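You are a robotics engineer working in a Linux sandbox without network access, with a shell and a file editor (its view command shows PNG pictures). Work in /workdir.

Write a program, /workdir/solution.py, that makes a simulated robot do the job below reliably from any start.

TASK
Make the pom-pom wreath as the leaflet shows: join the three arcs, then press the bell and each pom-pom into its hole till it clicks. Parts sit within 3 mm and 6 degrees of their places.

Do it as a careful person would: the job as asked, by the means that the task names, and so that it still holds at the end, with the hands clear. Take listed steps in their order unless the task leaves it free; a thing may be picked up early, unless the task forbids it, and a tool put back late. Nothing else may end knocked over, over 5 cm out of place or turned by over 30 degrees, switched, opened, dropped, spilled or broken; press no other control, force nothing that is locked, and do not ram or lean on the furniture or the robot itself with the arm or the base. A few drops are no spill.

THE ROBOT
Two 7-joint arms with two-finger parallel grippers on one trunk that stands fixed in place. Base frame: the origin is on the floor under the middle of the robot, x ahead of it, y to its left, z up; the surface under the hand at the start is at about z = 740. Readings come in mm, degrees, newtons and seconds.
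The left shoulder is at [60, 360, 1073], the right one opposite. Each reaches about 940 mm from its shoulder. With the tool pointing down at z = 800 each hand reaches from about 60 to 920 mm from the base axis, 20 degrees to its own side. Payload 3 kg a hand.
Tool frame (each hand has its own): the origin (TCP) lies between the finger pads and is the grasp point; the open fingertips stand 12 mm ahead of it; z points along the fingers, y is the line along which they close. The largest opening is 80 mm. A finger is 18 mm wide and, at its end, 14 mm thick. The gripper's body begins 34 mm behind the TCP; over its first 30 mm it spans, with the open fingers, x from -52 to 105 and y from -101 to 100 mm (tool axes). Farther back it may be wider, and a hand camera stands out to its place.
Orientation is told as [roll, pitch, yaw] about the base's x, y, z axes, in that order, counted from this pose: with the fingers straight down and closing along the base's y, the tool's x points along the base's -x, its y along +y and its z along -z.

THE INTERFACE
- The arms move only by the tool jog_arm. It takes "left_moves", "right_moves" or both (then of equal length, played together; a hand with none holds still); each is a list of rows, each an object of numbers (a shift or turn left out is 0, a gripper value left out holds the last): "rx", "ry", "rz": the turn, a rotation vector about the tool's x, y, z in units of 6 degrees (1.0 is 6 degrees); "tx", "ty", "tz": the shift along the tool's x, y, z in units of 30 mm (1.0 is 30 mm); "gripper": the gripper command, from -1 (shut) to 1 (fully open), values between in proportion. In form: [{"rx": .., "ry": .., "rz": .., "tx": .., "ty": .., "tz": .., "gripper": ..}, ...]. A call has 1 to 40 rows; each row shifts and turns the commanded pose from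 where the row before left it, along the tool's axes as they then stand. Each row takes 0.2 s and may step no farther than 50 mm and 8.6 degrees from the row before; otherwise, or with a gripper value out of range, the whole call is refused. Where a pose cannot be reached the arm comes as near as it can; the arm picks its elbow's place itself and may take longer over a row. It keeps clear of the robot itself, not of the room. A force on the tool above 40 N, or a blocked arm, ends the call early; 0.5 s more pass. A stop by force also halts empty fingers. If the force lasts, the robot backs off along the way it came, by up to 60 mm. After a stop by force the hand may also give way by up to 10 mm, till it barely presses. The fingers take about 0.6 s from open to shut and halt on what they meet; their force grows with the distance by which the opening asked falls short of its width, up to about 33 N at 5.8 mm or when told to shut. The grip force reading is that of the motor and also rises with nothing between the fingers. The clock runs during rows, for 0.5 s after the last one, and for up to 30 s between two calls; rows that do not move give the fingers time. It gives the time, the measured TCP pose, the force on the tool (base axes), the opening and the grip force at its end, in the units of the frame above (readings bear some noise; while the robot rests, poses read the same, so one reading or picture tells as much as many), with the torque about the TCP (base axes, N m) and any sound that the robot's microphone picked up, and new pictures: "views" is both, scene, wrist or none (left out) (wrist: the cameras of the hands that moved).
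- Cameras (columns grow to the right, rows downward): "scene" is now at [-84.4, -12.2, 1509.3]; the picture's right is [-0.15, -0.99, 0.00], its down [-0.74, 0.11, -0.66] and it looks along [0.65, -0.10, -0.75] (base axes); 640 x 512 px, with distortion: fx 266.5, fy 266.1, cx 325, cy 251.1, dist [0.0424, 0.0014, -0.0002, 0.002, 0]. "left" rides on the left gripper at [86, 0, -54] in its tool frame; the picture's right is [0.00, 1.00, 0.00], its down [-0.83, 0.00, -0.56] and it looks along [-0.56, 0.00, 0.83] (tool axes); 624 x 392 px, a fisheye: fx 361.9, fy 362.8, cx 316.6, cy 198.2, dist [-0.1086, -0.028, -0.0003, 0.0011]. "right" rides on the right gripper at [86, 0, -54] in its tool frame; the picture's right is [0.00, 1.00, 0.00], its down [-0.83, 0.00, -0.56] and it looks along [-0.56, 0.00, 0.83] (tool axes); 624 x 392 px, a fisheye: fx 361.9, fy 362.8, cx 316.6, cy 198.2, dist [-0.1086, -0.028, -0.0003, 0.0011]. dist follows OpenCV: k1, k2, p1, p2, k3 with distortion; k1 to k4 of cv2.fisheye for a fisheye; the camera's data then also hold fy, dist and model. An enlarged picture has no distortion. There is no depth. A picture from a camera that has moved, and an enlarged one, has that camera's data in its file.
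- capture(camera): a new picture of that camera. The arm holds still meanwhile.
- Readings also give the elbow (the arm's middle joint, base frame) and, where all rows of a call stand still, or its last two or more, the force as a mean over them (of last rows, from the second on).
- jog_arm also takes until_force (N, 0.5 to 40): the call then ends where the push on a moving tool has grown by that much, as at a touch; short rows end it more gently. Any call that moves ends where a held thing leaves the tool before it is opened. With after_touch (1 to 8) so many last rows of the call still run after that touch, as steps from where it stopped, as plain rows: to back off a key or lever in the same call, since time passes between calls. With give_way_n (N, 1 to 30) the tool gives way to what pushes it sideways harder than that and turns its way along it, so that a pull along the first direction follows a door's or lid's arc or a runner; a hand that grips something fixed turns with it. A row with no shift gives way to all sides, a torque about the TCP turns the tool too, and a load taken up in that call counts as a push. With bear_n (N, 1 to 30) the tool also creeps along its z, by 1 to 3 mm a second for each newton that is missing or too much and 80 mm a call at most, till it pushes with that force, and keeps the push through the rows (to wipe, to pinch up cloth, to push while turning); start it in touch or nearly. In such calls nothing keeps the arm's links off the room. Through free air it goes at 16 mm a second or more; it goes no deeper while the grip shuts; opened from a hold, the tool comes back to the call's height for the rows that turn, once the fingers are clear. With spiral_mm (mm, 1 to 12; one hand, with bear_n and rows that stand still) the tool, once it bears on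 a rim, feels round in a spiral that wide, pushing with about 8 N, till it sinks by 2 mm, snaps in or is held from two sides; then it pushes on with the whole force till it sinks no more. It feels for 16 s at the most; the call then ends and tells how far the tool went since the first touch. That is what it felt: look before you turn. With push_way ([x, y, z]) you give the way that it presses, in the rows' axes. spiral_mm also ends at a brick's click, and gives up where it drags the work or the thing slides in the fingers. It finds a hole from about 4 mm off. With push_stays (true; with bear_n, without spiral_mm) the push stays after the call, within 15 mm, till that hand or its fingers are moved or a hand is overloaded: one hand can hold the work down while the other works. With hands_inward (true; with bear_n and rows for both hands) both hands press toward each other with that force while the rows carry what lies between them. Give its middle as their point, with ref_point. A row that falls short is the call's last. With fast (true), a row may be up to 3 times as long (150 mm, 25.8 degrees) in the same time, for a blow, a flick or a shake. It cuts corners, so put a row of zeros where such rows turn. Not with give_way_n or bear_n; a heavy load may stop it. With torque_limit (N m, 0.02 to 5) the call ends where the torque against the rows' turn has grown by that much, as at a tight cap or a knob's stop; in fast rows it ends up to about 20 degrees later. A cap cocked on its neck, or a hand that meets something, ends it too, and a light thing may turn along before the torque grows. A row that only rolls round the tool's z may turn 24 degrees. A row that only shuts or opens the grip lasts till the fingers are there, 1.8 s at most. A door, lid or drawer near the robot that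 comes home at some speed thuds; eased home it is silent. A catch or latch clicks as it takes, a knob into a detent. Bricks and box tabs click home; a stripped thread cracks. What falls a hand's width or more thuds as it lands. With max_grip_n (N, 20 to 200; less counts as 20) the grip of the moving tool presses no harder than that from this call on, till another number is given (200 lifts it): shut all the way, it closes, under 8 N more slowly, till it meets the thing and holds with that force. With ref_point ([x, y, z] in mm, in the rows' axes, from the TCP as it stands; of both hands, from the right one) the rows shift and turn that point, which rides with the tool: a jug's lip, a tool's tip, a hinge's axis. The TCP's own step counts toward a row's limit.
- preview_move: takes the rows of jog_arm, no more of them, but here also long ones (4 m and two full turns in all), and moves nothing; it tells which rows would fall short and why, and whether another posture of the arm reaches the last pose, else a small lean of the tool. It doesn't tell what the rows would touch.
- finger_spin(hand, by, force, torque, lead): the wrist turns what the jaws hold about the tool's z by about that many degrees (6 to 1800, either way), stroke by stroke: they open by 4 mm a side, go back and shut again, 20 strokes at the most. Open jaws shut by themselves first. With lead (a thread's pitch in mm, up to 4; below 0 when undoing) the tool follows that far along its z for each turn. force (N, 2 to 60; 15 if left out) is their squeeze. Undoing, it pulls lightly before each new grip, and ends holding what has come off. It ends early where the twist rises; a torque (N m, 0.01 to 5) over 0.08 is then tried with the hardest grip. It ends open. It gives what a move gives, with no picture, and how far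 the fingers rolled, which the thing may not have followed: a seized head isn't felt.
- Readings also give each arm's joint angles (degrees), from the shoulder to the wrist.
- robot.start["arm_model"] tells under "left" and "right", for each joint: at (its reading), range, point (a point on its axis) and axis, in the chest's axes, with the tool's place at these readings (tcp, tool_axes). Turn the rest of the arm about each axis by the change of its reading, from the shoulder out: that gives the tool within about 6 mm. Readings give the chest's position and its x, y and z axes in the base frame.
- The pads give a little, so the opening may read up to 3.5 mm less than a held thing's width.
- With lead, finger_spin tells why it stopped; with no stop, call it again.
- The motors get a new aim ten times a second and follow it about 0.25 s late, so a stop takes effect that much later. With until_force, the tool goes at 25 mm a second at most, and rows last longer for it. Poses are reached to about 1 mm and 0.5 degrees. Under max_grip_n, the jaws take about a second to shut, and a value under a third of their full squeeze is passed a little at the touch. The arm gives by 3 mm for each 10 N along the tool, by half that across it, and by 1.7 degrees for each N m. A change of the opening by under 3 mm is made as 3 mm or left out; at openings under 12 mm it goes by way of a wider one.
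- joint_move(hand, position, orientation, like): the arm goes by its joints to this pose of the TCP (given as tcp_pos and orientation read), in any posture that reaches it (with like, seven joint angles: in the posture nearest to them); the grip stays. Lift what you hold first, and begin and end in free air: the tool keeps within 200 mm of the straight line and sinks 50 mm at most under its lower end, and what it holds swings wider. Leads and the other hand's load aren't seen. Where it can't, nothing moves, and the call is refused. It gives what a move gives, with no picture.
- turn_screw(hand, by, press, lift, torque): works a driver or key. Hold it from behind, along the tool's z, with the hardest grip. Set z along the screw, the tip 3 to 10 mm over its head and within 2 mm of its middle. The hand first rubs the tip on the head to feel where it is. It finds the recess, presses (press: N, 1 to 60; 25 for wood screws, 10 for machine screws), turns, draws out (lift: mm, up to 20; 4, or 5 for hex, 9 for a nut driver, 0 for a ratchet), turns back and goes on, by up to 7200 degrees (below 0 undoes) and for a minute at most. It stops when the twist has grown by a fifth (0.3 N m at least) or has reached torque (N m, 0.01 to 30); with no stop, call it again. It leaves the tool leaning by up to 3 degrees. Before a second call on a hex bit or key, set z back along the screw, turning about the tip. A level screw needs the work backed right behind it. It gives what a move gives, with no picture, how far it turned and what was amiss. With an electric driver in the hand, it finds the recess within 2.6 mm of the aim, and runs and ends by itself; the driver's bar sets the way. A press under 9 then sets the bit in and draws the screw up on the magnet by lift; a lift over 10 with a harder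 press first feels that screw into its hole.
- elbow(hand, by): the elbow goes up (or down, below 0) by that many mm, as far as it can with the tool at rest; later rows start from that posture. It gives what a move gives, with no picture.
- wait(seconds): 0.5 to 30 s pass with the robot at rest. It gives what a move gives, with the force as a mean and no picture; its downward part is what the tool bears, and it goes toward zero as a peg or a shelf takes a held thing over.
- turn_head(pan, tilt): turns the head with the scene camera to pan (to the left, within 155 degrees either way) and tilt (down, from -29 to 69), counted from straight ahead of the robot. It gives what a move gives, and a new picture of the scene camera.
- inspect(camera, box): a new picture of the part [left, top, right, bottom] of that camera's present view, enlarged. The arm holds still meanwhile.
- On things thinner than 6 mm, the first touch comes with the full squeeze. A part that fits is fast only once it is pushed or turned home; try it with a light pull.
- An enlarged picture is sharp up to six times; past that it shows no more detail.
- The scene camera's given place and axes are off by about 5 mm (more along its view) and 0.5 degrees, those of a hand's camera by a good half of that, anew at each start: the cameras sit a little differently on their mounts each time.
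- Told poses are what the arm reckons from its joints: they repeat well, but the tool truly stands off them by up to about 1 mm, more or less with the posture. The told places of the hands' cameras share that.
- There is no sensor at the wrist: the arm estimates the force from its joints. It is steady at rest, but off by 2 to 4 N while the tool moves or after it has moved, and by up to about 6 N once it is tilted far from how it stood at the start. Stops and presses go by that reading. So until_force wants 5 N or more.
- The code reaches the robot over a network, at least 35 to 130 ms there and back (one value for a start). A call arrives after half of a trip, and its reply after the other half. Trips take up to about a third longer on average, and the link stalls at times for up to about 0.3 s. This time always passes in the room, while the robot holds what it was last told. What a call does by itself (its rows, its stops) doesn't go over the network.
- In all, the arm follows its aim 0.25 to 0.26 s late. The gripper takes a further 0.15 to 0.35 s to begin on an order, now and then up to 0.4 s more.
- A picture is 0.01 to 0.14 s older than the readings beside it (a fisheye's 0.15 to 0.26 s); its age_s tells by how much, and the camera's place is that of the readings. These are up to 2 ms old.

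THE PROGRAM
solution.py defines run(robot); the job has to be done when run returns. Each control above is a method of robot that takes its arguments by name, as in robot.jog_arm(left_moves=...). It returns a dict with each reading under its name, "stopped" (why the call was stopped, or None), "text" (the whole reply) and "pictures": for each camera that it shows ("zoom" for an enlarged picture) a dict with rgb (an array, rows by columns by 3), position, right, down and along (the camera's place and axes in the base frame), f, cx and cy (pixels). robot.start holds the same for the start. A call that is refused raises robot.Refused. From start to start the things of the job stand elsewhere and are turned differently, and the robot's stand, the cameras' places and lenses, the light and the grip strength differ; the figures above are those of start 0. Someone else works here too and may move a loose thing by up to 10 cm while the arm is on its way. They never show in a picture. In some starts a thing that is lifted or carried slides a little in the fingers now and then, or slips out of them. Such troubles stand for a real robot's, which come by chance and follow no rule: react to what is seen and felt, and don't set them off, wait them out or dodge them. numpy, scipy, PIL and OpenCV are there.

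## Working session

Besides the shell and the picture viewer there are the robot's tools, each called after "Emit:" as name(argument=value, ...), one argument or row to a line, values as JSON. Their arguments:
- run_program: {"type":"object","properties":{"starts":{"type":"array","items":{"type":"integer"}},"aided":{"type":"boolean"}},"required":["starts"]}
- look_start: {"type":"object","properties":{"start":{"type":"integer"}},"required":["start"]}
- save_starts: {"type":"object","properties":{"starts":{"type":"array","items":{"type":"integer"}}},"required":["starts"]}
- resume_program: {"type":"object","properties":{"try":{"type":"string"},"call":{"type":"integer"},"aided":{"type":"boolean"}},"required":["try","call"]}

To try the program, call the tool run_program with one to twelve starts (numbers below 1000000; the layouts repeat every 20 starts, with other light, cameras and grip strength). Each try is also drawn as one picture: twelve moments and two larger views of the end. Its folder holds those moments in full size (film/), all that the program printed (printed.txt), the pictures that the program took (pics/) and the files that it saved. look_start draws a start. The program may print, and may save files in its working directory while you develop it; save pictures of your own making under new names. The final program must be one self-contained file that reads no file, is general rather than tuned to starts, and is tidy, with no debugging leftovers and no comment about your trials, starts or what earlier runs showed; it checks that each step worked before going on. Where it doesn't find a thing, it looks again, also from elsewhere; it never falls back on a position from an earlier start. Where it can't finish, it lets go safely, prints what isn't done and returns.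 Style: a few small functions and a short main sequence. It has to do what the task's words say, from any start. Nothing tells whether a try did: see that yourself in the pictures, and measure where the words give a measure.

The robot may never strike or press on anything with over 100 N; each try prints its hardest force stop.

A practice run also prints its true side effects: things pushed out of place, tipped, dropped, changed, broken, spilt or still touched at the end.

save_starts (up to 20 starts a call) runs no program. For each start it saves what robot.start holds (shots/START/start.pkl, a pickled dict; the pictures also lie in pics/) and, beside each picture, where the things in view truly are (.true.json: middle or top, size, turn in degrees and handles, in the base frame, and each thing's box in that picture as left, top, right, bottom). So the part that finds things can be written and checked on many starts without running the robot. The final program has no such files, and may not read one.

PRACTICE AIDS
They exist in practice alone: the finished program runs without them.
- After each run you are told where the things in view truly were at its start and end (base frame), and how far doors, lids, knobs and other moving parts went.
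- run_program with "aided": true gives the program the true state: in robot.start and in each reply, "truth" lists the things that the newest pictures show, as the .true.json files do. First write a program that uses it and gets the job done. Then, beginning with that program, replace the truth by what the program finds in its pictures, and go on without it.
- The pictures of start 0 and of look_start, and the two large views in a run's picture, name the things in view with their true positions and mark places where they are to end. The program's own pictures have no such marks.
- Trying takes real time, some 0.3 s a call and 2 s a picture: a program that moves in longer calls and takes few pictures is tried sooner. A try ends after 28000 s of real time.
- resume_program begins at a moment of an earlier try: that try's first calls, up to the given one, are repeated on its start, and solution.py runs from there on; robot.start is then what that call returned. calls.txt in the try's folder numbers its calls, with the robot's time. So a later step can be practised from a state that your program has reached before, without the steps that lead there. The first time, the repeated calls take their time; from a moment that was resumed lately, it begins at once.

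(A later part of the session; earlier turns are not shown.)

View /workdir/runs/029_start44/film.png

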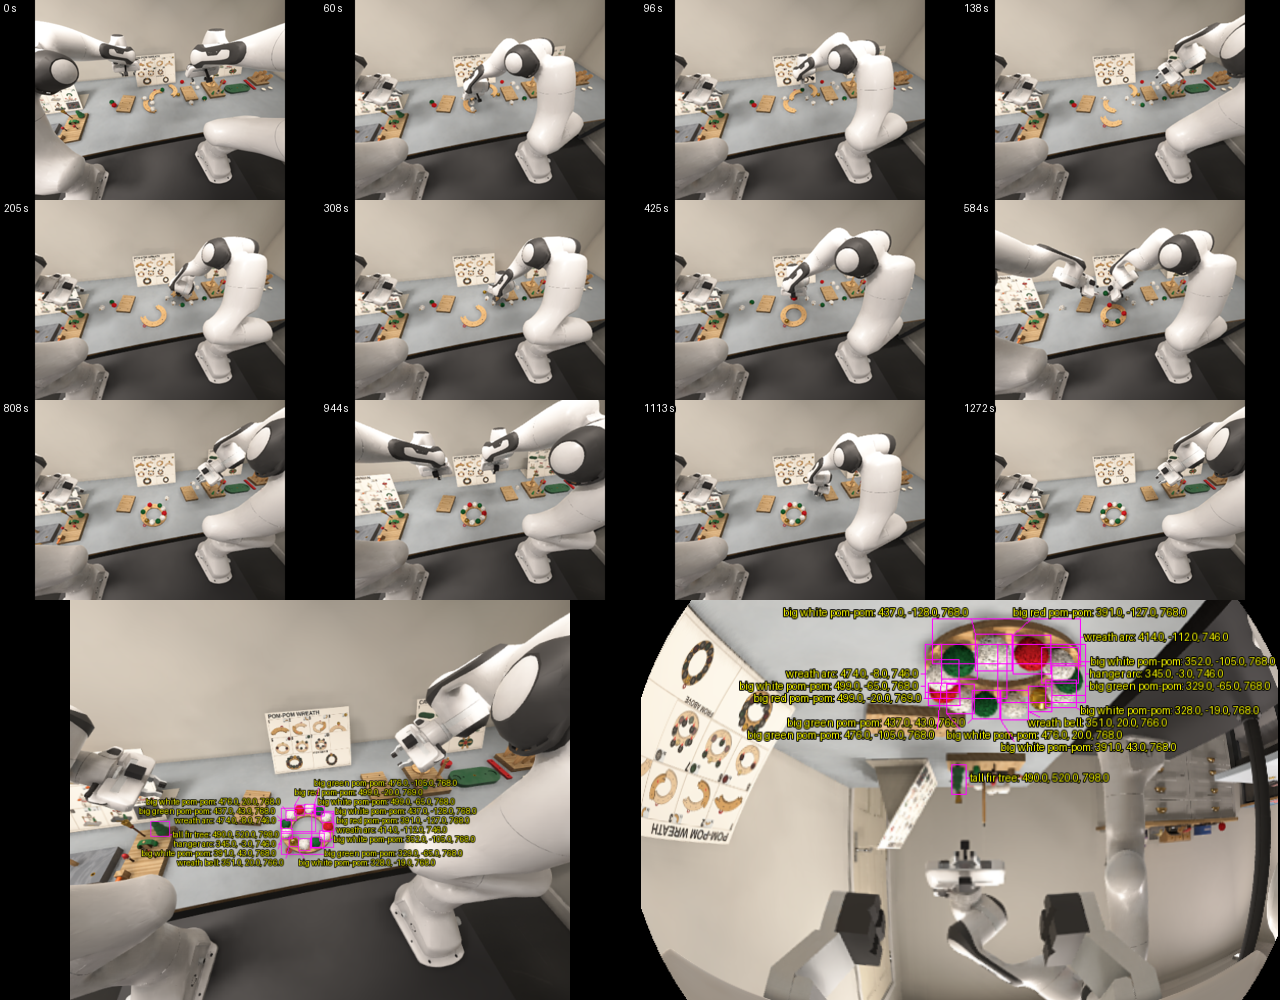

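```bash
cd /workdir && wc -l s?_*.py && cat s1_base.py s2_survey.py
```

```text
  306 s1_base.py
  279 s2_survey.py
  214 s3_close.py
  122 s4_rig.py
  207 s5_plan.py
  398 s6_skills.py
   63 s7_main.py
 1589 total
"""Make the pom-pom wreath: join the three arcs, then press in the bell and the pom-poms.

The hand cameras survey the table and are calibrated on the drilled holes. A bell or pom-pom
lies on its side, so one hand pinches its peg and the other takes the ball along the peg's
axis and presses it home. Lengths are in mm and angles in degrees, in the base frame.
"""
from contextlib import suppress
from dataclasses import dataclass, field, replace
from functools import cache, partial
from itertools import islice, product

import cv2
import numpy as np
from scipy import ndimage
from scipy.cluster.hierarchy import fclusterdata
from scipy.optimize import least_squares
from scipy.spatial.transform import Rotation

# The kit. An arc's own frame has its origin in the ring's middle and its x axis through the
# arc's middle; the tab is at +60 degrees and the socket at -60.
TABLE, ARC_TOP, BLOCK_TOP = 740.0, 752.0, 762.0
INNER, HOLE_CIRCLE, OUTER = 66.0, 88.0, 110.0
ARC_HOLES = (45, 15, -15, -45)
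LOOP_ANGLE, LOOP_AT, LOOP_RADIUS = -15, 119.0, 11.0
BLOCK_SIZE = (185.0, 120.0)
RADIUS = {"bell": 17.5, "red": 20.0, "green": 20.0, "white": 20.0}
FLUFF = 1.4  # a pom-pom looks that much bigger than it is to the fingers
NAME = {"bell": "bell", "red": "red pom-pom", "green": "green pom-pom", "white": "white pom-pom"}
COLLAR, PEG = 3.0, 12.0  # how far their ends stand out from the ball
PEG_WIDTH, SEAT_DEPTH = 5.5, PEG - COLLAR
# The leaflet's steps 4 to 7; the holes are counted round the ring from the one at the loop.
LEAFLET = (("bell", (0,)), ("red", (4, 8)), ("green", (2, 6, 10)), ("white", (1, 3, 5, 7, 9, 11)))

HANDS = ("left", "right")
SIDE = {"left": 1, "right": -1}
OTHER = {"left": "right", "right": "left"}
X, Y, UP = np.eye(3)


class Setback(Exception):
    """A step did not work; it may be tried again."""


# ---------------------------------------------------------------- geometry

def unit(vector):
    return vector / np.linalg.norm(vector, axis=-1, keepdims=True)


def heading(angle):
    """The level unit vector(s) at that angle from the x axis."""
    angle = np.radians(angle)
    return np.stack([np.cos(angle), np.sin(angle), np.zeros_like(angle)], -1)


def bearing(vector):
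    return np.degrees(np.arctan2(vector[..., 1], vector[..., 0]))


def wrapped(angle):
    return (angle + 180) % 360 - 180


def level_distance(a, b):
    return np.linalg.norm((a - b)[..., :2], axis=-1)


def at_height(point, z):
    return np.array([point[0], point[1], z], float)


def turn(vector):
    """The rotation matrix of a rotation vector in degrees."""
    return Rotation.from_rotvec(vector, degrees=True).as_matrix()


def tool_axes(yaw, pitch=0.0, roll=0.0):
    """Axes (columns) of a tool that points down; a positive pitch raises its camera."""
    return turn(UP * yaw) @ np.diag([-1.0, 1.0, -1.0]) @ turn(Y * pitch) @ turn(X * roll)


@dataclass
class Pose:
    at: np.ndarray
    axes: np.ndarray

    def shifted(self, shift):
        return Pose(self.at + shift, self.axes)

    def backed(self, distance):
        return self.shifted(-distance * self.axes[:, 2])

    def angle_to(self, other):
        return np.degrees(Rotation.from_matrix(self.axes.T @ other.axes).magnitude())

    def to_base(self, points):
        return self.at + points @ self.axes.T

    def to_tool(self, points):
        return (points - self.at) @ self.axes

    def inverse(self):
        return Pose(self.to_tool(np.zeros(3)), self.axes.T)

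    def __matmul__(self, other):
        return Pose(self.to_base(other.at), self.axes @ other.axes)


@dataclass(eq=False)
class Ball:
    """The bell or a pom-pom; peg is the way its peg points, once that has been seen."""
    kind: str
    at: np.ndarray
    peg: np.ndarray = field(default_factory=lambda: np.zeros(3))
    peg_is_sure: bool = False
    evidence: np.ndarray = 0.0
    sightings: list = field(default_factory=list)

    @property
    def radius(self):
        return RADIUS[self.kind]

    @property
    def tip(self):
        return self.at + self.peg * (self.radius + PEG)

    def moved_by(self, pose):
        return Ball(self.kind, pose.to_base(self.at), pose.axes @ self.peg, self.peg_is_sure)

    def outline(self, margin=0):
        return self.at + (self.radius + margin) * heading(np.arange(0, 360, 20))

    def spheres(self):
        """Middles and radii of spheres that cover the ball and its peg."""
        return [(self.at, self.radius)] + [(self.at + self.peg * (self.radius + out), 5.0) for out in (2, 8)]


@dataclass(eq=False)
class Arc:
    """One arc, or several that are joined on at the first one's tab."""
    centre: np.ndarray
    angle: float
    count: int = 1
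    has_loop: bool = False

    @property
    def frame(self):
        return Pose(self.centre, turn(UP * self.angle))

    def set_frame(self, frame):
        self.centre, self.angle = at_height(frame.at, ARC_TOP), float(bearing(frame.axes[:, 0]))

    def next_arc(self):
        return Arc(self.centre, self.angle + 120 * self.count)

    def point(self, angle, radius=HOLE_CIRCLE):
        return self.centre + np.asarray(radius)[..., None] * heading(self.angle + np.asarray(angle))

    def holes(self):
        return self.point([a + 120 * i for i in range(self.count) for a in ARC_HOLES])

    def hole(self, k):
        return self.point(LOOP_ANGLE + 30 * k)

    def outline(self):
        end = 120 * self.count - 60
        sweep = np.linspace(-60, end, 24 * self.count)
        parts = [self.point(sweep, OUTER), self.point(sweep[::-1], INNER)]
        if self.count < 3:
            parts.insert(1, self.point([end, end + 7, end + 8, end], [95, 99, 79, 81]))
            parts.append(self.point([-60, -52, -53, -60], [81, 79, 99, 95]))
        return np.vstack(parts)

    def loop(self, radius=LOOP_RADIUS):
        return self.point(LOOP_ANGLE, LOOP_AT) + radius * heading(np.arange(0, 360, 30))


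# ---------------------------------------------------------------- pictures

@dataclass
class Camera:
    """What is learnt of a hand camera: how it sits off its told place, and the table's colour."""
    shift: np.ndarray = field(default_factory=lambda: np.zeros(3))
    twist: np.ndarray = field(default_factory=lambda: np.zeros(3))
    grey: np.ndarray = field(default_factory=lambda: np.ones(3))


def unclipped(rgb):
    """Brightly lit wood overexposes the red; its green and blue tell what it would have been."""
    red, green, blue = np.moveaxis(rgb + np.float32(3), -1, 0)
    return np.dstack([np.where(red > 245, np.maximum(red, green * (green / blue) ** 0.6), red), green, blue])


class View:
    """A hand camera's picture, with the fingers that stand in it masked out."""

    def __init__(self, picture, camera, fingers=()):
        self.picture, self.camera = picture, camera
        self.told_axes = unit(np.array([picture[k] for k in ("right", "down", "along")], float))
        self.rgb = unclipped(picture["rgb"])
        self.clear = np.ones(self.rgb.shape[:2], np.uint8)
        for corners in fingers:
            cv2.fillConvexPoly(self.clear, cv2.convexHull(self.project(corners).astype(np.int32)), 0)

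    @property
    def at(self):
        return self.picture["position"] + self.camera.shift @ self.told_axes

    @property
    def axes(self):
        return turn(self.camera.twist).T @ self.told_axes

    def project(self, points):
        p = self.picture
        x, y, z = np.moveaxis((points - self.at) @ self.axes.T, -1, 0)
        off = np.hypot(x, y) + 1e-9
        angle = np.minimum(np.arctan2(off, z), 1.3)
        if p.get("model") == "fisheye":
            scale = angle * np.polyval([*p["dist"][::-1], 1], angle ** 2) / off
        else:
            scale = np.tan(angle) / off
        return np.stack([p["f"] * x * scale + p["cx"], p.get("fy", p["f"]) * y * scale + p["cy"]], -1)

    def sample(self, points):
        """The white-balanced colours at a grid of points, and which of the points are in view."""
        pixels = self.project(points).astype(np.float32)
        rgb = cv2.remap(self.rgb, pixels, None, cv2.INTER_LINEAR, borderMode=cv2.BORDER_REPLICATE)
        seen = cv2.remap(self.clear, pixels, None, cv2.INTER_NEAREST) > 0
        seen &= unit(points - self.at) @ self.axes[2] > np.cos(np.radians(58))
        return rgb / self.camera.grey.astype(np.float32), seen


def grid(middle, half, step, across=X, along=Y):
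    ticks = np.arange(-half, half + step / 2, step)
    return middle + ticks[:, None, None] * across + ticks[None, :, None] * along


def disc(radius):
    ticks = np.arange(-int(radius), int(radius) + 1)
    return (np.hypot(ticks[:, None], ticks) <= radius).astype(np.uint8)


def ramp(values, low, high):
    return np.clip((values - low) / (high - low), 0, 1)


def tints(rgb):
    """How much redder than blue, and than green, each colour is."""
    logs = np.log(rgb)
    return logs[..., 0] - logs[..., 2], logs[..., 0] - logs[..., 1]


def appearance(rgb, seen):
    """Four layers: the two tints, the log brightness, and fine texture (a lone edge has little)."""
    logs = np.log(rgb.mean(-1) + 10)
    fine = cv2.GaussianBlur(logs, (0, 0), 0.8) - cv2.GaussianBlur(logs, (0, 0), 2)
    spread = np.clip(cv2.GaussianBlur(abs(fine), (0, 0), 1.5) * 4000, 0, 255).astype(np.uint8)
    smooth = cv2.GaussianBlur(rgb, (0, 0), 0.8)
    bright = np.log(smooth[..., 1] / np.median(rgb[seen, 1]))
    return np.array([*tints(smooth), bright, cv2.medianBlur(spread, 7) / 4000], np.float32)


def is_wood(warm, red):
    return (warm > 0.27) & (red > 0.1 * warm) & (red < 0.75 * warm)


def ball_masks(layers, step):
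    """Where the appearance layers look like each kind of ball."""
    warm, red, bright, rough = layers
    levels = np.clip(128 + 100 * bright, 0, 255).astype(np.uint8)
    glare = levels > cv2.medianBlur(levels, 2 * int(50 / step) + 1) + 18.0
    pale = (warm < 0.27) & (abs(red) < 0.12) & (bright > np.where(rough > 0.025, -0.7, -0.2))
    return {"bell": (warm > 0.85) & (red < 0.7) & (bright > -0.9),
            "red": (red > 1.0) & (rough > 0.008),
            "green": (red < -0.5) & (rough > 0.008),
            "white": pale & (rough > 0.008) & ((warm > 0.02) | glare)}


def dark_spots(rgb, seen, step):
    """Grid places (fractional indices) of the drilled holes in a picture of the wood's plane."""
    bright = cv2.GaussianBlur(rgb[..., 0], (0, 0), 0.3 / step)
    dark = 1 - bright / cv2.morphologyEx(bright, cv2.MORPH_CLOSE, disc(5.5 / step))
    wood = is_wood(*tints(rgb)) & seen
    _, _, stats, middles = cv2.connectedComponentsWithStats(((dark > 0.25) & seen).astype(np.uint8))
    rim = heading(np.arange(0, 360, 20))[:, :2] * 5.5 / step
    reach = int(5 / step)
    ticks = np.arange(-reach, reach + 1)
    spots = []
    for (_, _, *sides, area), middle in zip(stats, middles[:, ::-1]):
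        if not (14 <= area * step ** 2 <= 55 and 4 <= min(sides) * step and max(sides) * step <= 9.5):
            continue
        if ndimage.map_coordinates(wood, (middle + rim).T, order=0).mean() < 0.9:
            continue
        i, j = np.rint(middle).astype(int)
        weight = ramp(dark[i - reach:i + reach + 1, j - reach:j + reach + 1], 0.15, 0.35)
        if weight.shape == (len(ticks), len(ticks)):
            weight = weight * disc(reach)
            spots.append([i + weight.sum(1) @ ticks / weight.sum(), j + weight.sum(0) @ ticks / weight.sum()])
    return np.reshape(spots, (-1, 2))


def find_holes(view, plane):
    """The holes that a view shows, as points of a plane grid."""
    across, along = plane[1, 0] - plane[0, 0], plane[0, 1] - plane[0, 0]
    spots = dark_spots(*view.sample(plane), np.linalg.norm(across))
    return plane[0, 0] + spots @ np.array([across, along])


# ---------------------------------------------------------------- the survey of the table

MAP_CORNER, MAP_SHAPE, CELL = np.array([160.0, -780.0, 0.0]), (450, 780), 2.0


def table_plane(z, step=CELL):
    rows, columns = (np.arange(n * CELL / step) * step for n in MAP_SHAPE)
    return MAP_CORNER + UP * z + rows[:, None, None] * X + columns[None, :, None] * Y


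def to_cells(points):
    return (points - MAP_CORNER)[..., :2] / CELL


def paint(canvas, outline, value=1):
    corners = np.rint(to_cells(outline)[:, ::-1] * 16).astype(np.int32)
    return cv2.fillPoly(canvas, [corners], value, shift=4)


def learn_greys(views):
    """The table fills most of the survey: its colour is each camera's white balance."""
    plane = table_plane(TABLE, 8.0)
    for camera in {id(view.camera): view.camera for view in views}.values():
        samples = [view.sample(plane) for view in views if view.camera is camera]
        colours = np.vstack([rgb[seen] for rgb, seen in samples])
        grey = np.exp(np.median(np.log(colours / colours[:, 1:2]), axis=0))
        camera.grey = camera.grey * grey


def calibrate(views):
    """Find how the hand cameras sit on their mounts, from holes that show in several views."""
    cameras = list({id(view.camera): view.camera for view in views}.values())
    found = [find_holes(view, table_plane((ARC_TOP + BLOCK_TOP) / 2, 1.0)) for view in views]
    points = np.vstack(found)
    if len(points) < 30:
        raise Setback("too few holes show to calibrate the cameras")
    in_view = np.repeat(np.arange(len(views)), [len(holes) for holes in found])
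    groups = fclusterdata(points[:, :2], 14, "distance")
    shared = np.bincount(groups)[groups] > 1
    points, in_view = points[shared], in_view[shared]
    hole = np.unique(groups[shared], return_inverse=True)[1]
    of_camera = np.array([view.camera is cameras[1] for view in views], int)[in_view]
    told_axes = np.array([view.told_axes for view in views])[in_view]
    told_at = np.array([view.picture["position"] for view in views])[in_view]
    rays = np.array([views[v].axes @ (p - views[v].at) for v, p in zip(in_view, points)])

    def misfit(values, height_slack):
        shifts, twists, sways, holes = np.split(values.reshape(-1, 3), [2, 4, 4 + len(views)])
        ways = Rotation.from_rotvec(twists[of_camera], degrees=True).apply(rays)
        ways = np.einsum("nji,nj->ni", told_axes, ways)
        gaps = holes[hole] - told_at - sways[in_view] - np.einsum("nji,nj->ni", told_axes, shifts[of_camera])
        misses = gaps[:, :2] - ways[:, :2] * gaps[:, 2:] / ways[:, 2:]
        heights = np.minimum(abs(holes[:, 2] - ARC_TOP), abs(holes[:, 2] - BLOCK_TOP))
        return np.concatenate([misses.ravel() / 0.2, shifts.ravel() / 4, twists.ravel() / 0.3,
                               sways.ravel() / 0.5, heights / height_slack])

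    means = [points[hole == i].mean(0) for i in range(hole.max() + 1)]
    values = np.concatenate([np.zeros(3 * (4 + len(views))), np.ravel(means)])
    for height_slack in (30, 0.5):
        values = least_squares(misfit, values, loss="soft_l1", args=(height_slack,), max_nfev=40).x
    for i, camera in enumerate(cameras):
        camera.shift, camera.twist = values.reshape(-1, 3)[[i, 2 + i]]


def fuse(views, z, tint_limit):
    """The views' mean appearance on a level plane, against the table's; and where it was seen."""
    plane = table_plane(z, CELL / 2)
    total, weights = np.zeros((4,) + MAP_SHAPE), np.zeros(MAP_SHAPE)
    for view in views:
        rgb, seen = view.sample(plane)
        layers = appearance(rgb, seen)[:, ::2, ::2]
        layers[:2] = np.clip(layers[:2], -tint_limit, tint_limit)
        nearness = (view.at[2] - z) / np.linalg.norm(plane[::2, ::2] - view.at, axis=-1)
        weight = cv2.erode(seen[::2, ::2].astype(np.uint8), disc(4)) * nearness ** 4
        total += weight * layers
        weights += weight
    mean = total / (weights + 1e-9)
    mean[:3] -= np.median(mean[:3, (weights > 0.3) & (mean[3] < 0.006)], axis=1)[:, None, None]
    return mean, weights > 0.01


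def match(mask, kernel):
    return cv2.filter2D(mask.astype(np.float32), -1, kernel.astype(np.float32), borderType=cv2.BORDER_CONSTANT)


def spot_balls(layers):
    """The round patches of each kind, each with a score of up to 1."""
    for kind, mask in ball_masks(layers, CELL).items():
        core = disc((RADIUS[kind] - 4) / CELL)
        rim = disc(33 / CELL) - np.pad(disc(27 / CELL), 3)
        score = cv2.GaussianBlur(match(mask, core / core.sum()) - match(mask, rim / rim.sum()), (0, 0), 1.5)
        for cell in np.argwhere((score > 0.55) & (score == cv2.dilate(score, disc(28 / CELL)))):
            yield score[tuple(cell)], Ball(kind, at_height(MAP_CORNER[:2] + CELL * cell, 760))


def opened(mask, radius):
    return cv2.morphologyEx(mask.astype(np.uint8), cv2.MORPH_OPEN, disc(radius / CELL)) > 0


def closed(mask, radius):
    return cv2.morphologyEx(mask.astype(np.uint8), cv2.MORPH_CLOSE, disc(radius / CELL)) > 0


def depth_in(mask):
    return CELL * cv2.distanceTransform(mask.astype(np.uint8), cv2.DIST_L2, 5)


def grown(mask, margin):
    return cv2.dilate(mask.astype(np.uint8), disc(margin / CELL)) > 0


def footprint(outlines, shape=MAP_SHAPE):
    canvas = np.zeros(shape, np.uint8)
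    for outline in outlines:
        paint(canvas, outline)
    return canvas > 0


def fit_shapes(wood, hidden, outline_of, angles, least):
    """Places and angles at which a shape covers wood and has little wood round it, best first."""
    reach = int(135 / CELL)
    middle = MAP_CORNER + CELL * reach * (X + Y)
    best, best_angle = np.zeros(MAP_SHAPE), np.zeros(MAP_SHAPE)
    for angle in angles:
        inside = footprint([outline_of(middle, angle)], (2 * reach + 1,) * 2)
        border = grown(inside, 12) & ~grown(inside, 4)
        score = match(np.where(hidden, 0.8, wood), inside / inside.sum())
        score -= match(wood & ~hidden, border / border.sum())
        best_angle[score > best] = angle
        best = np.maximum(best, score)
    taken = np.zeros(MAP_SHAPE, bool)
    peaks = np.argwhere((best > least) & (best == cv2.dilate(best, disc(3))))
    for cell in sorted(map(tuple, peaks), key=lambda cell: -best[cell]):
        place = at_height(MAP_CORNER[:2] + CELL * np.array(cell), ARC_TOP)
        inside = footprint([outline_of(place, best_angle[cell])])
        if taken[inside].mean() < 0.25:
            taken |= inside
            yield place, best_angle[cell]


def block_outline(middle, angle):
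    corners = np.array([[1, 1], [1, -1], [-1, -1], [-1, 1]]) * BLOCK_SIZE / 2
    return middle + corners @ heading([angle, angle + 90])


def spot_arcs(wood, hidden, count):
    """Arcs, or runs of that many joined arcs, best first."""
    def arc_round(middle, angle):
        return Arc(middle - 35 * (3 - count) * heading(angle + 60 * (count - 1)), angle, count)

    angles = range(0, 360, 2) if count < 3 else [0]
    for fit in fit_shapes(wood, hidden, lambda *place: arc_round(*place).outline(), angles, 0.62):
        yield arc_round(*fit)


def spot_ring(scene, wood, red, hidden, balls):
    """Find the joined arcs again; the loop and the seated balls tell how they are turned."""
    def likeness(ring):
        seated = [min([20] + [level_distance(ball.at, ring.hole(k)) for ball in balls if ball.kind == kind])
                  for k, kind in scene.filled.items()]
        return (height_at(red, ring.loop(8)).mean() + 3 * height_at(wood | hidden, ring.holes()).mean()
                - sum(seated) / 40 - abs(wrapped(ring.angle - scene.ring.angle)) / 900)

    fit = next(spot_arcs(wood, hidden, scene.ring.count), scene.ring)
    turns = range(0, 360, 120 if fit.count < 3 else 1)
    return max((replace(fit, angle=fit.angle + by, has_loop=True) for by in turns), key=likeness)


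def foreign_heights(foreign, paper):
    """A guess at what else stands on the table: it rises steeply inward, a leaflet from its foot."""
    rows = np.arange(MAP_SHAPE[0])[:, None]
    behind_foot = CELL * (rows - np.maximum.accumulate(np.where(paper, 0, rows)))
    return TABLE + np.minimum(2 * np.maximum(depth_in(foreign), behind_foot) + 10 * foreign, 275)


@dataclass
class Scene:
    """What is known of the table. The ring is the hanger arc with what is joined to it so far."""
    fixed: np.ndarray = None
    blocks: list = field(default_factory=list)
    arcs: list = field(default_factory=list)
    balls: list = field(default_factory=list)
    ring: Arc = None
    site: Arc = None
    filled: dict = field(default_factory=dict)
    unclicked: list = field(default_factory=list)
    doubted: list = field(default_factory=list)
    failed_grips: list = field(default_factory=list)

    def is_doubted(self, ball):
        """Whether a close look has found nothing where the survey shows this ball."""
        return any(other.kind == ball.kind and level_distance(other.at, ball.at) < 10 for other in self.doubted)

    def all_arcs(self):
        return self.arcs + [self.ring] * (self.ring is not None)

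    def seated(self):
        return [Ball(kind, self.ring.hole(k) + UP * (RADIUS[kind] + 1), -UP) for k, kind in self.filled.items()]

    def still_loose(self, kind):
        return len(dict(LEAFLET)[kind]) - list(self.filled.values()).count(kind)

    def likely(self, kind):
        return sorted((ball for ball in self.balls if ball.kind == kind), key=self.is_doubted)[:self.still_loose(kind)]

    def wood_heights(self, without=()):
        heights = np.full(MAP_SHAPE, TABLE)
        for arc in self.all_arcs():
            if arc not in without:
                heights[footprint([arc.outline()] + [arc.loop()] * arc.has_loop)] = ARC_TOP
        heights[footprint(self.blocks)] = BLOCK_TOP
        return heights

    def heights(self, without=()):
        heights = np.maximum(self.fixed, self.wood_heights(without))
        for ball in self.balls + self.seated():
            if ball not in without:
                for centre, radius in ball.spheres():
                    raise_dome(heights, centre, radius)
        return heights


def raise_dome(heights, centre, radius):
    cells = np.argwhere(disc(radius / CELL + 1)) - int(radius / CELL + 1) + np.rint(to_cells(centre)).astype(int)
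    cells = np.clip(cells, 0, np.array(MAP_SHAPE) - 1)
    rise = radius ** 2 - (CELL * np.linalg.norm(cells - to_cells(centre), axis=1)) ** 2
    np.maximum.at(heights, tuple(cells[rise > 0].T), centre[2] + np.sqrt(rise[rise > 0]))


def height_at(heights, points):
    cells = np.clip(np.rint(to_cells(points)).astype(int), 0, np.array(MAP_SHAPE) - 1)
    return heights[..., cells[..., 0], cells[..., 1]]


def map_wood(scene, high, low, balls):
    hidden = footprint(ball.outline(2) for ball in balls)
    blocks = fit_shapes(closed(is_wood(*high[:2]), 4), hidden, block_outline, range(0, 180, 2), 0.74)
    scene.blocks = [block_outline(*fit) for fit in islice(blocks, 2)]
    red = low[1] > 0.35
    wood = closed(is_wood(*low[:2]) & ~red, 4) & ~footprint(scene.blocks)
    joined = scene.ring.count if scene.ring and scene.ring.count > 1 else 0
    scene.ring = scene.site = spot_ring(scene, wood, red & ~hidden, hidden, balls) if joined else None
    if joined:
        wood &= ~grown(footprint([scene.ring.outline()]), 2)
    scene.arcs = list(islice(spot_arcs(wood, hidden, 1), 3 - joined))
    for arc in scene.arcs:
        arc.has_loop = not joined and bool(height_at(red & ~hidden, arc.loop(8)).mean() > 0.2)


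def map_balls(scene, patches, busy):
    """Keep the likeliest patches; those on a leaflet or another kit are unlikely."""
    under = scene.wood_heights()
    depth = depth_in(opened(closed(busy & ~grown(under > TABLE, 16), 10), 40))
    doubt = 0.15 * (depth > 0) + depth / 100
    ranked = sorted(((score - height_at(doubt, ball.at), ball) for score, ball in patches), key=lambda pair: -pair[0])
    balls = [ball for score, ball in ranked if score > 0.52 and abs(ball.at[1]) < 700
             and all(level_distance(ball.at, other.at) > 22 for other in scene.seated())]
    scene.balls = [ball for kind in RADIUS
                   for ball in [ball for ball in balls if ball.kind == kind][:scene.still_loose(kind) + 3]]
    for ball in scene.balls:
        ball.at[2] = height_at(under, ball.at) + ball.radius


def map_table(views, scene):
    """Fill the scene anew from a survey; only the record of what has been assembled is kept."""
    high, _ = fuse(views, BLOCK_TOP, 3.0)
    low, seen = fuse(views, (TABLE + ARC_TOP) / 2, 0.5)
    warm, red, bright, rough = low
    busy = (abs(warm) > 0.09) | (abs(red) > 0.07) | (bright < -0.6) | ~seen
    patches = list(spot_balls(high))
    map_wood(scene, high, low, [ball for score, ball in patches if score > 0.7])
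    map_balls(scene, patches, busy | (rough > 0.01) | (bright > 0.45))
    known = (scene.wood_heights() > TABLE) | footprint(ball.outline(2) for ball in scene.balls + scene.seated())
    bulky = opened(busy & ~known, 25)
    paper = opened(closed(bulky & (warm < 0.3) & (bright > -0.5), 10), 14)
    paper = ndimage.binary_fill_holes(closed(paper, 40))
    scene.fixed = foreign_heights(bulky | opened(busy & ~grown(known, 14), 8), paper)
```

```bash
cd /workdir && cat s6_skills.py
```

```text
# ---------------------------------------------------------------- moving the hands and the things

SURVEY_POSES = ((450, 420, 0, 15), (700, 420, 0, 8), (700, 110, 0, 8), (450, 110, 0, 15),
                (560, 170, -90, 15), (560, 200, -180, 0))  # x, y, yaw and pitch of the left hand
SURVEY_ORDER = {"left": (0, 1, 2, 3, 4, 5), "right": (3, 2, 1, 0, 4, 5)}
MEETING_POINT, MEETING_LEAN = np.array([520.0, 0.0, 905.0]), 49.5
PRESS_FORCE, ARM_STIFFNESS = 31.0, 3.3
IN_HOLE = (-2.0, SEAT_DEPTH - 3.5)  # how far short of its seat a pressed peg may stand that is in its hole
ON_WOOD = SEAT_DEPTH - 1.8  # and beyond which it surely is not
PROBES = np.vstack([np.zeros((2, 3)), heading(np.array([180, 0, 120, 300, 240, 60]))])
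PEG_LEAN = 2 * MEETING_LEAN - 90  # toward the taker's camera, which so sees the tip past the ball


def meeting_axes(hand):
    return tool_axes(-90 * SIDE[hand], -MEETING_LEAN)


def parked(hand):
    return Pose(np.array([470.0, 400.0 * SIDE[hand], 1020.0]), meeting_axes(hand))


def go(rig, scene, hand, goal, opening=None):
    """Travel over the things on the table, with what the hand holds."""
    points = np.vstack([hand_points(80)] + [rig.load[hand]] * (rig.load[hand] is not None))
    path = route(Room(scene), hand, rig.aim[hand], goal, points)
    rig.move({hand: path}, opening=None if opening is None else {hand: opening})


def park(rig, scene, hand):
    if np.linalg.norm(rig.aim[hand].at - parked(hand).at) > 25:
        go(rig, scene, hand, parked(hand))
    if rig.strayed(hand) > 20:
        rig.unwind(hand)


def travel(rig, scene, hand, goal, opening=None):
    """Like go, once the other hand is out of the way."""
    park(rig, scene, OTHER[hand])
    if rig.strayed(hand) > 75 and rig.load[hand] is None:
        park(rig, scene, hand)
    go(rig, scene, hand, goal, opening)


def survey(rig, scene, sway):
    """Look over the whole table with both hands and map it; sway shifts the viewpoints."""
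    views = []
    for step in range(len(SURVEY_POSES)):
        paths = {}
        for hand in HANDS:
            x, y, yaw, pitch = SURVEY_POSES[SURVEY_ORDER[hand][step]]
            paths[hand] = [Pose(np.array([x, y * SIDE[hand], 1040.0]) + sway, tool_axes(yaw * SIDE[hand], pitch))]
        rig.move(paths, opening=dict.fromkeys(HANDS, 0))
        views += rig.look(*HANDS)
    rig.move({hand: [parked(hand)] for hand in HANDS})
    if scene.fixed is None:
        learn_greys(views)
        calibrate(views)
    map_table(views, scene)
    for ball in scene.balls:
        study_ball(ball, views, scene)
    scene.balls.sort(key=lambda ball: len(ball.sightings) < 2)


def look_at_ball(rig, scene, ball, hand, pose, opening):
    travel(rig, scene, hand, pose, opening)
    if not observe(ball, *rig.look(hand), scene, 30):
        scene.doubted.append(ball)
        raise Setback(f"the {NAME[ball.kind]} is not where it was seen")


def look_at_arc(rig, scene, arc, hand, pose, opening):
    travel(rig, scene, hand, pose, opening)
    frame, shown = fit_frame(*rig.look(hand), arc.frame, arc.count)
    if len(shown) < 3:
        raise Setback("an arc is not where it was seen")
    arc.set_frame(frame)


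def close_in(rig, scene, thing, plans, hands=HANDS):
    """Hover over the best of the plans and look again, till the look bears it out; None if none does."""
    for _ in range(3):
        plan = choose(Room(scene, [thing]), plans(thing), hands)
        if plan is None:
            return None
        first = plan.poses[0]
        if isinstance(thing, Ball):
            look_at_ball(rig, scene, thing, plan.hand, Pose(thing.at, first.axes).backed(80), plan.opening)
        else:
            look_at_arc(rig, scene, thing, plan.hand, first.backed(100), plan.opening)
        alike = [other for other in plans(thing) if other.poses[0].angle_to(first) < 32]
        if plan := choose(Room(scene, [thing]), alike, [plan.hand]):
            return plan
    return None


def grasp(rig, scene, plan, thing, thinnest, thickest):
    """Go down to the plan's first pose, shut the fingers on a part of such a width, and lift it."""
    hand, pose = plan.hand, plan.poses[0]
    scene.failed_grips.append(pose)
    rig.move({hand: [pose.backed(36)]}, opening={hand: plan.opening})
    rig.move({hand: [pose]}, step=5, until_force=12)
    came_to = rig.grip(hand, 0)
    if not max(thinnest - 4, 2.5) < came_to < thickest + 2:
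        rig.grip(hand, max(plan.opening, came_to + 8))
        raise Setback(f"the fingers shut to {came_to:.0f} mm, not to {thinnest:.0f}")
    pose = rig.pose(hand)
    rig.load[hand] = pose.to_tool(thing.outline() - 20 * UP)
    rig.move({hand: [rig.aim[hand].backed(12), rig.aim[hand].backed(12).shifted(30 * UP)]}, step=10)
    scene.failed_grips.clear()
    return pose


def let_go(rig, hand, opening):
    rig.grip(hand, opening)
    rig.load[hand] = None
    rig.move({hand: [rig.aim[hand].backed(40)]}, step=14)


def put_down(rig, scene, hand, pose, opening):
    """Lower what the hand holds to that pose, or till it touches, and let go."""
    travel(rig, scene, hand, pose.shifted(28 * UP))
    rig.try_move({hand: [pose]}, step=4, until_force=7)
    let_go(rig, hand, opening)


def lay_ball_aside(rig, scene, ball):
    """Take a ball to a free place and lay it there with its peg level; tells whether there was room to."""
    plan = close_in(rig, scene, ball, ball_grips)
    if plan is None:
        return False
    hand = plan.hand
    held = ball.moved_by(plan.poses[0].inverse())
    release = choose(Room(scene, [ball]), ball_releases(held, free_spots(scene, [ball], hand, ball.at, 65)), [hand])
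    if release is None:
        raise Setback("there is no room to put a ball down")
    grasp(rig, scene, plan, ball, 2 * ball.radius, 2 * ball.radius + PEG)
    put_down(rig, scene, hand, release.poses[0], max(release.opening, rig.opening(hand) + 12))
    vars(ball).update(vars(held.moved_by(release.poses[0])))
    return True


def clear_balls(rig, scene, in_the_way):
    """Lay aside those of the balls in the way that can be got at; one may free the next."""
    waiting = [ball for ball in scene.balls if in_the_way(ball) and not scene.is_doubted(ball)]
    for _ in range(2):
        waiting = [ball for ball in waiting if not lay_ball_aside(rig, scene, ball)]


def free_arc(rig, scene, arc, plans):
    """Clear the balls off an arc, and from beside it till the fingers have room; gives the best plan."""
    for gap in (3, 25, 55):
        clear_balls(rig, scene, lambda ball: min(gap_to(arc, at[None]) - r for at, r in ball.spheres()) < gap)
        if plan := choose(Room(scene, [arc]), plans(arc)):
            return plan
    return None


def lift_arc(rig, scene, arc, plans, hands=HANDS):
    """Gives the plan that was followed and the arc's frame in the tool's."""
    plan = close_in(rig, scene, arc, plans, hands)
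    if plan is None:
        raise Setback("there is no room to take hold of an arc")
    held = grasp(rig, scene, plan, arc, OUTER - INNER, OUTER - INNER + 1).inverse() @ arc.frame
    held.at[1] = np.copysign(HOLE_CIRCLE, held.at[1])
    return plan, held


def carry_arc(rig, scene, arc, goals):
    plans = partial(arc_grips, goals=goals)
    free_arc(rig, scene, arc, plans)
    plan, held = lift_arc(rig, scene, arc, plans)
    put_down(rig, scene, plan.hand, plan.poses[1].shifted(-0.5 * UP), 62)
    arc.set_frame(plan.poses[1] @ held)
    look_at_arc(rig, scene, arc, plan.hand, plan.poses[1].backed(100), 62)


def lay_arc_aside(rig, scene, arc):
    spot = free_spots(scene, [], "left" if arc.point(0)[1] > 0 else "right", arc.point(0), 115)[0]
    carry_arc(rig, scene, arc, [Arc(at_height(spot, ARC_TOP) - 70 * heading(a), a) for a in range(0, 360, 45)])


def clear_arcs(rig, scene, place, but):
    """Move the loose arcs that lie on a place."""
    for arc in [arc for arc in scene.arcs if arc is not but and gap_to(place, arc.outline()) < 12]:
        lay_arc_aside(rig, scene, arc)


def clear_site(rig, scene):
    clear_balls(rig, scene, lambda ball: level_distance(ball.at, scene.site.centre) < RING_ROOM + 10)


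# ---------------------------------------------------------------- the ring

def lay_hanger(rig, scene):
    """Step 1: the arc with the loop goes where there is room for the whole ring."""
    if len(scene.arcs) < 3:
        raise Setback("not all three arcs are in sight")
    hangers = [arc for arc in scene.arcs if arc.has_loop]
    scene.site = choose_site(scene, (hangers or scene.arcs)[0])
    if len(hangers) != 1:
        loops = np.vstack([arc.loop() for arc in scene.arcs])
        clear_balls(rig, scene, lambda ball: level_distance(ball.at, loops).min() < 35)
        raise Setback("it is not clear which arc has the loop")
    hanger = hangers[0]
    clear_site(rig, scene)
    if level_distance(hanger.outline(), scene.site.outline()).max() > 1:
        clear_arcs(rig, scene, scene.site, hanger)
        carry_arc(rig, scene, hanger, [scene.site])
    scene.arcs.remove(hanger)
    scene.ring = scene.site = hanger


def look_at_ring(rig, scene, hand, axes, count):
    """Look down on the ring, fitted as that many arcs; gives its frame and the holes that show."""
    middle = replace(scene.ring, count=count).holes().mean(0)
    travel(rig, scene, hand, Pose(middle + 25 * axes[:, 0], axes).backed(135), 62)
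    return fit_frame(*rig.look(hand), scene.ring.frame, count)


def lower_arc(rig, hand, pose):
    """Lower an arc into its joints; where it catches on one, feel round till it drops in."""
    rig.move({hand: [pose.shifted(15 * UP)]}, step=4)
    for radius in (1.5, 3.0, None):
        rig.try_move({hand: [pose.shifted(-2 * UP)]}, step=2, until_force=7)
        above = rig.pose(hand).at[2] - pose.at[2]
        if above < 2.5:
            return
        if radius:
            circle = [pose.shifted((above - 2) * UP + radius * heading(angle)) for angle in range(0, 361, 30)]
            rig.move({hand: circle + [pose.shifted((above - 2) * UP)]})
    raise Setback("the arc caught on the joint")


def join_arc(rig, scene):
    """Steps 2 and 3: an arc's socket is lowered over the ring's tab."""
    if not scene.arcs:
        raise Setback("no loose arc is in sight")
    ring, place = scene.ring, scene.ring.next_arc()
    arc = min(scene.arcs, key=lambda arc: gap_to(place, arc.outline()))
    clear_site(rig, scene)
    clear_arcs(rig, scene, place, arc)
    plans = partial(arc_grips, goals=[place], senses=(1,))
    plan = free_arc(rig, scene, arc, plans)
    if plan is None:
        return lay_arc_aside(rig, scene, arc)
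    hand = plan.hand
    frame, shown = look_at_ring(rig, scene, hand, plan.poses[1].axes, ring.count)
    if len(shown) < 3 * ring.count:
        raise Setback("the ring is not where it was")
    ring.set_frame(frame)
    goal = Pose(frame.at, frame.axes @ turn(UP * 120 * ring.count))
    _, held = lift_arc(rig, scene, arc, plans, [hand])
    travel(rig, scene, hand, (goal @ held.inverse()).shifted(25 * UP))
    frame, shown = fit_frame(*rig.look(hand), rig.pose(hand) @ held, 1, tilt_slack=0.5, height_slack=2.0)
    middle = ARC_FRAME_HOLES[:4].mean(0)
    if len(shown) < 2 or abs(frame.to_base(middle) - (rig.pose(hand) @ held).to_base(middle))[2] > 4:
        raise Setback("the arc has slid in the fingers")
    pose = goal @ frame.inverse() @ rig.pose(hand)
    lower_arc(rig, hand, pose)
    let_go(rig, hand, 62)
    frame, shown = look_at_ring(rig, scene, hand, pose.axes, ring.count + 1)
    if np.bincount(shown // 4, minlength=ring.count + 1).min() < 3:
        raise Setback("the arc does not sit in the ring")
    scene.arcs.remove(arc)
    ring.set_frame(frame)
    ring.count += 1


# ---------------------------------------------------------------- the bell and the pom-poms

def pinch_peg(rig, scene, ball):
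    """Pick a ball up by its peg, laying it elsewhere first if need be; gives the hand and the ball in its frame."""
    for _ in range(8):
        if plan := close_in(rig, scene, ball, peg_pinches):
            held = ball.moved_by(grasp(rig, scene, plan, ball, PEG_WIDTH, PEG_WIDTH).inverse())
            scene.balls.remove(ball)
            return plan.hand, replace(held, at=held.at * [1, 0, 1], peg=unit(held.peg * [1, 0, 0.4]))
        if not ball.peg_is_sure and len(close_views(ball)) < 3 and (plan := choose(Room(scene), ball_views(ball))):
            look_at_ball(rig, scene, ball, plan.hand, plan.poses[0], plan.opening)
        elif not lay_ball_aside(rig, scene, ball):
            clear_balls(rig, scene, lambda other: other is not ball and level_distance(other.at, ball.at) < 140)
    raise Setback(f"the peg of a {NAME[ball.kind]} cannot be reached")


def hand_over(rig, scene, giver, held):
    """The other hand takes the ball from behind, along its peg; gives the ball in its tool frame."""
    taker = OTHER[giver]
    axes = meeting_axes(giver) @ turn(Y * np.degrees(np.arcsin(held.peg[2])))
    travel(rig, scene, giver, Pose(MEETING_POINT - axes @ held.at, axes))
    rig.move({taker: [Pose(MEETING_POINT, meeting_axes(taker)).backed(75)]}, opening={taker: 66})
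    view, = rig.look(taker)
    ball = held.moved_by(rig.pose(giver))
    pose = Pose(sight_held_ball(view, ball), meeting_axes(taker))
    rig.move({taker: [pose.backed(30), pose]}, step=15)
    if abs(rig.grip(taker, 0) - 2 * ball.radius + 1) > 3:
        rig.grip(taker, 66)
        raise Setback(f"the other hand did not get hold of the {NAME[ball.kind]}")
    rig.load[taker] = lattice(64, *[(-32, 32)] * 3)
    let_go(rig, giver, 26)
    rig.move({giver: [rig.aim[giver].backed(40), parked(giver)]})
    return taker, Ball(ball.kind, 0.5 * UP, turn(Y * PEG_LEAN) @ UP, True)


def seat_pose(scene, hand, held, k, like=None):
    plans = [plan for plan in insertions(held, scene.ring, k) if like is None or plan.poses[0].angle_to(like) < 60]
    plan = choose(Room(scene), plans, [hand])
    if plan is None:
        raise Setback("there is no room over the hole")
    return plan.poses[0]


def deepened(held, depth):
    """A held ball that lies that much farther out of the hand, on the camera's line of sight to its tip."""
    sight = held.tip - CAMERA_AT
    return replace(held, at=held.at + sight * depth / (sight @ held.peg))


def measure_peg(rig, scene, hand, held, axes):
    """Look at the held ball's peg against the bare table inside the ring; gives the ball as it sits."""
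    sight = unit(axes @ (held.tip - CAMERA_AT))
    tip = at_height(scene.ring.centre + 25 * sight, TABLE) + sight * 85 / sight[2]
    travel(rig, scene, hand, Pose(tip - axes @ held.tip, axes))
    view, = rig.look(hand)
    tip = find_tip(view, held.moved_by(rig.pose(hand)))
    if tip is None:
        raise Setback("the peg does not show")
    shift = rig.pose(hand).to_tool(tip) - held.tip
    return deepened(replace(held, at=held.at + shift), -shift @ held.peg / 2)  # it is off sideways more than in depth


def find_hole(rig, scene, hand, pose, k):
    rig.move({hand: [pose.shifted(65 * UP - 35 * pose.axes[:, 0])]})
    frame, shown = fit_frame(*rig.look(hand), scene.ring.frame, 3)
    if not len(shown) or level_distance(frame.to_base(ARC_FRAME_HOLES[shown]), scene.ring.hole(k)).min() > 15:
        raise Setback("the hole is not where it should be")
    scene.ring.set_frame(frame)
    rig.move({hand: [pose.shifted(30 * UP)]})


def press(rig, hand, seat):
    """Set the peg down lightly and, if it dips in, push till it clicks; tells whether it did."""
    height, rig.sounds = 2.5, ""
    for _ in range(6):
        reached = rig.try_move({hand: [seat.shifted(height * UP)]}, step=2, rest=1, until_force=PRESS_FORCE - 6)
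        missing = PRESS_FORCE - rig.push(hand)
        if "snap" in rig.sounds or rig.pose(hand).at[2] - seat.at[2] > ON_WOOD or missing < 3 or not reached:
            break
        height -= min(missing / ARM_STIFFNESS, 6)
    return "snap" in rig.sounds


def insert(rig, hand, seat, held):
    """Try the peg in one place; gives whether it clicked, and how far short of its seat it stands."""
    rig.move({hand: [rig.aim[hand].shifted(5 * UP), seat.shifted((SEAT_DEPTH + 5) * UP)]}, step=15, rest=1)
    rig.aim[hand] = rig.pose(hand)
    for tries_left in (2, 1, 0):
        clicked = press(rig, hand, seat)
        short = rig.pose(hand).at[2] - seat.at[2]
        rig.try_move({hand: [rig.pose(hand)]})
        if clicked or not tries_left or not IN_HOLE[0] < short < IN_HOLE[1]:
            return clicked, short
        rig.grip(hand, 2 * held.radius + 6)  # a peg that jams rights itself once it is let go
        rig.grip(hand, 0)


def seat_ball(rig, scene, hand, held, k):
    """Aim the peg at hole k, feel round about till it goes in, and press; tells whether it clicked."""
    seat = seat_pose(scene, hand, held, k)
    for spread in (2.0, 3.4, 1.2):
        held = measure_peg(rig, scene, hand, held, seat.axes)
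        find_hole(rig, scene, hand, seat_pose(scene, hand, held, k, seat), k)
        for tried, probe in enumerate(PROBES):
            seat = seat_pose(scene, hand, held, k, seat)
            clicked, short = insert(rig, hand, seat.shifted(spread * seat.axes @ probe), held)
            if clicked or IN_HOLE[0] < short < IN_HOLE[1]:
                return clicked
            if not IN_HOLE[0] < short < SEAT_DEPTH + 12:
                raise Setback("the peg met neither its hole nor the wood beside it")
            if not tried:  # it stands on the wood, which tells how far it sticks out of the hand
                held = deepened(held, short - SEAT_DEPTH)
        rig.move({hand: [rig.aim[hand].shifted(30 * UP)]}, step=10)
    raise Setback("the peg does not find its hole")


def fit_ball(rig, scene, kind, k):
    """Steps 4 to 7: fetch a ball of that kind and press it into hole k."""
    clear_site(rig, scene)
    balls = scene.likely(kind)
    if not balls:
        raise Setback(f"no loose {NAME[kind]} is in sight")
    ball = min(balls, key=lambda ball: (choose(Room(scene, [ball]), peg_pinches(ball)) is None, not ball.peg_is_sure))
    hand, held = hand_over(rig, scene, *pinch_peg(rig, scene, ball))
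    if not seat_ball(rig, scene, hand, held, k):
        scene.unclicked.append(k)
    scene.filled[k] = kind
    let_go(rig, hand, 2 * held.radius + 10)
```

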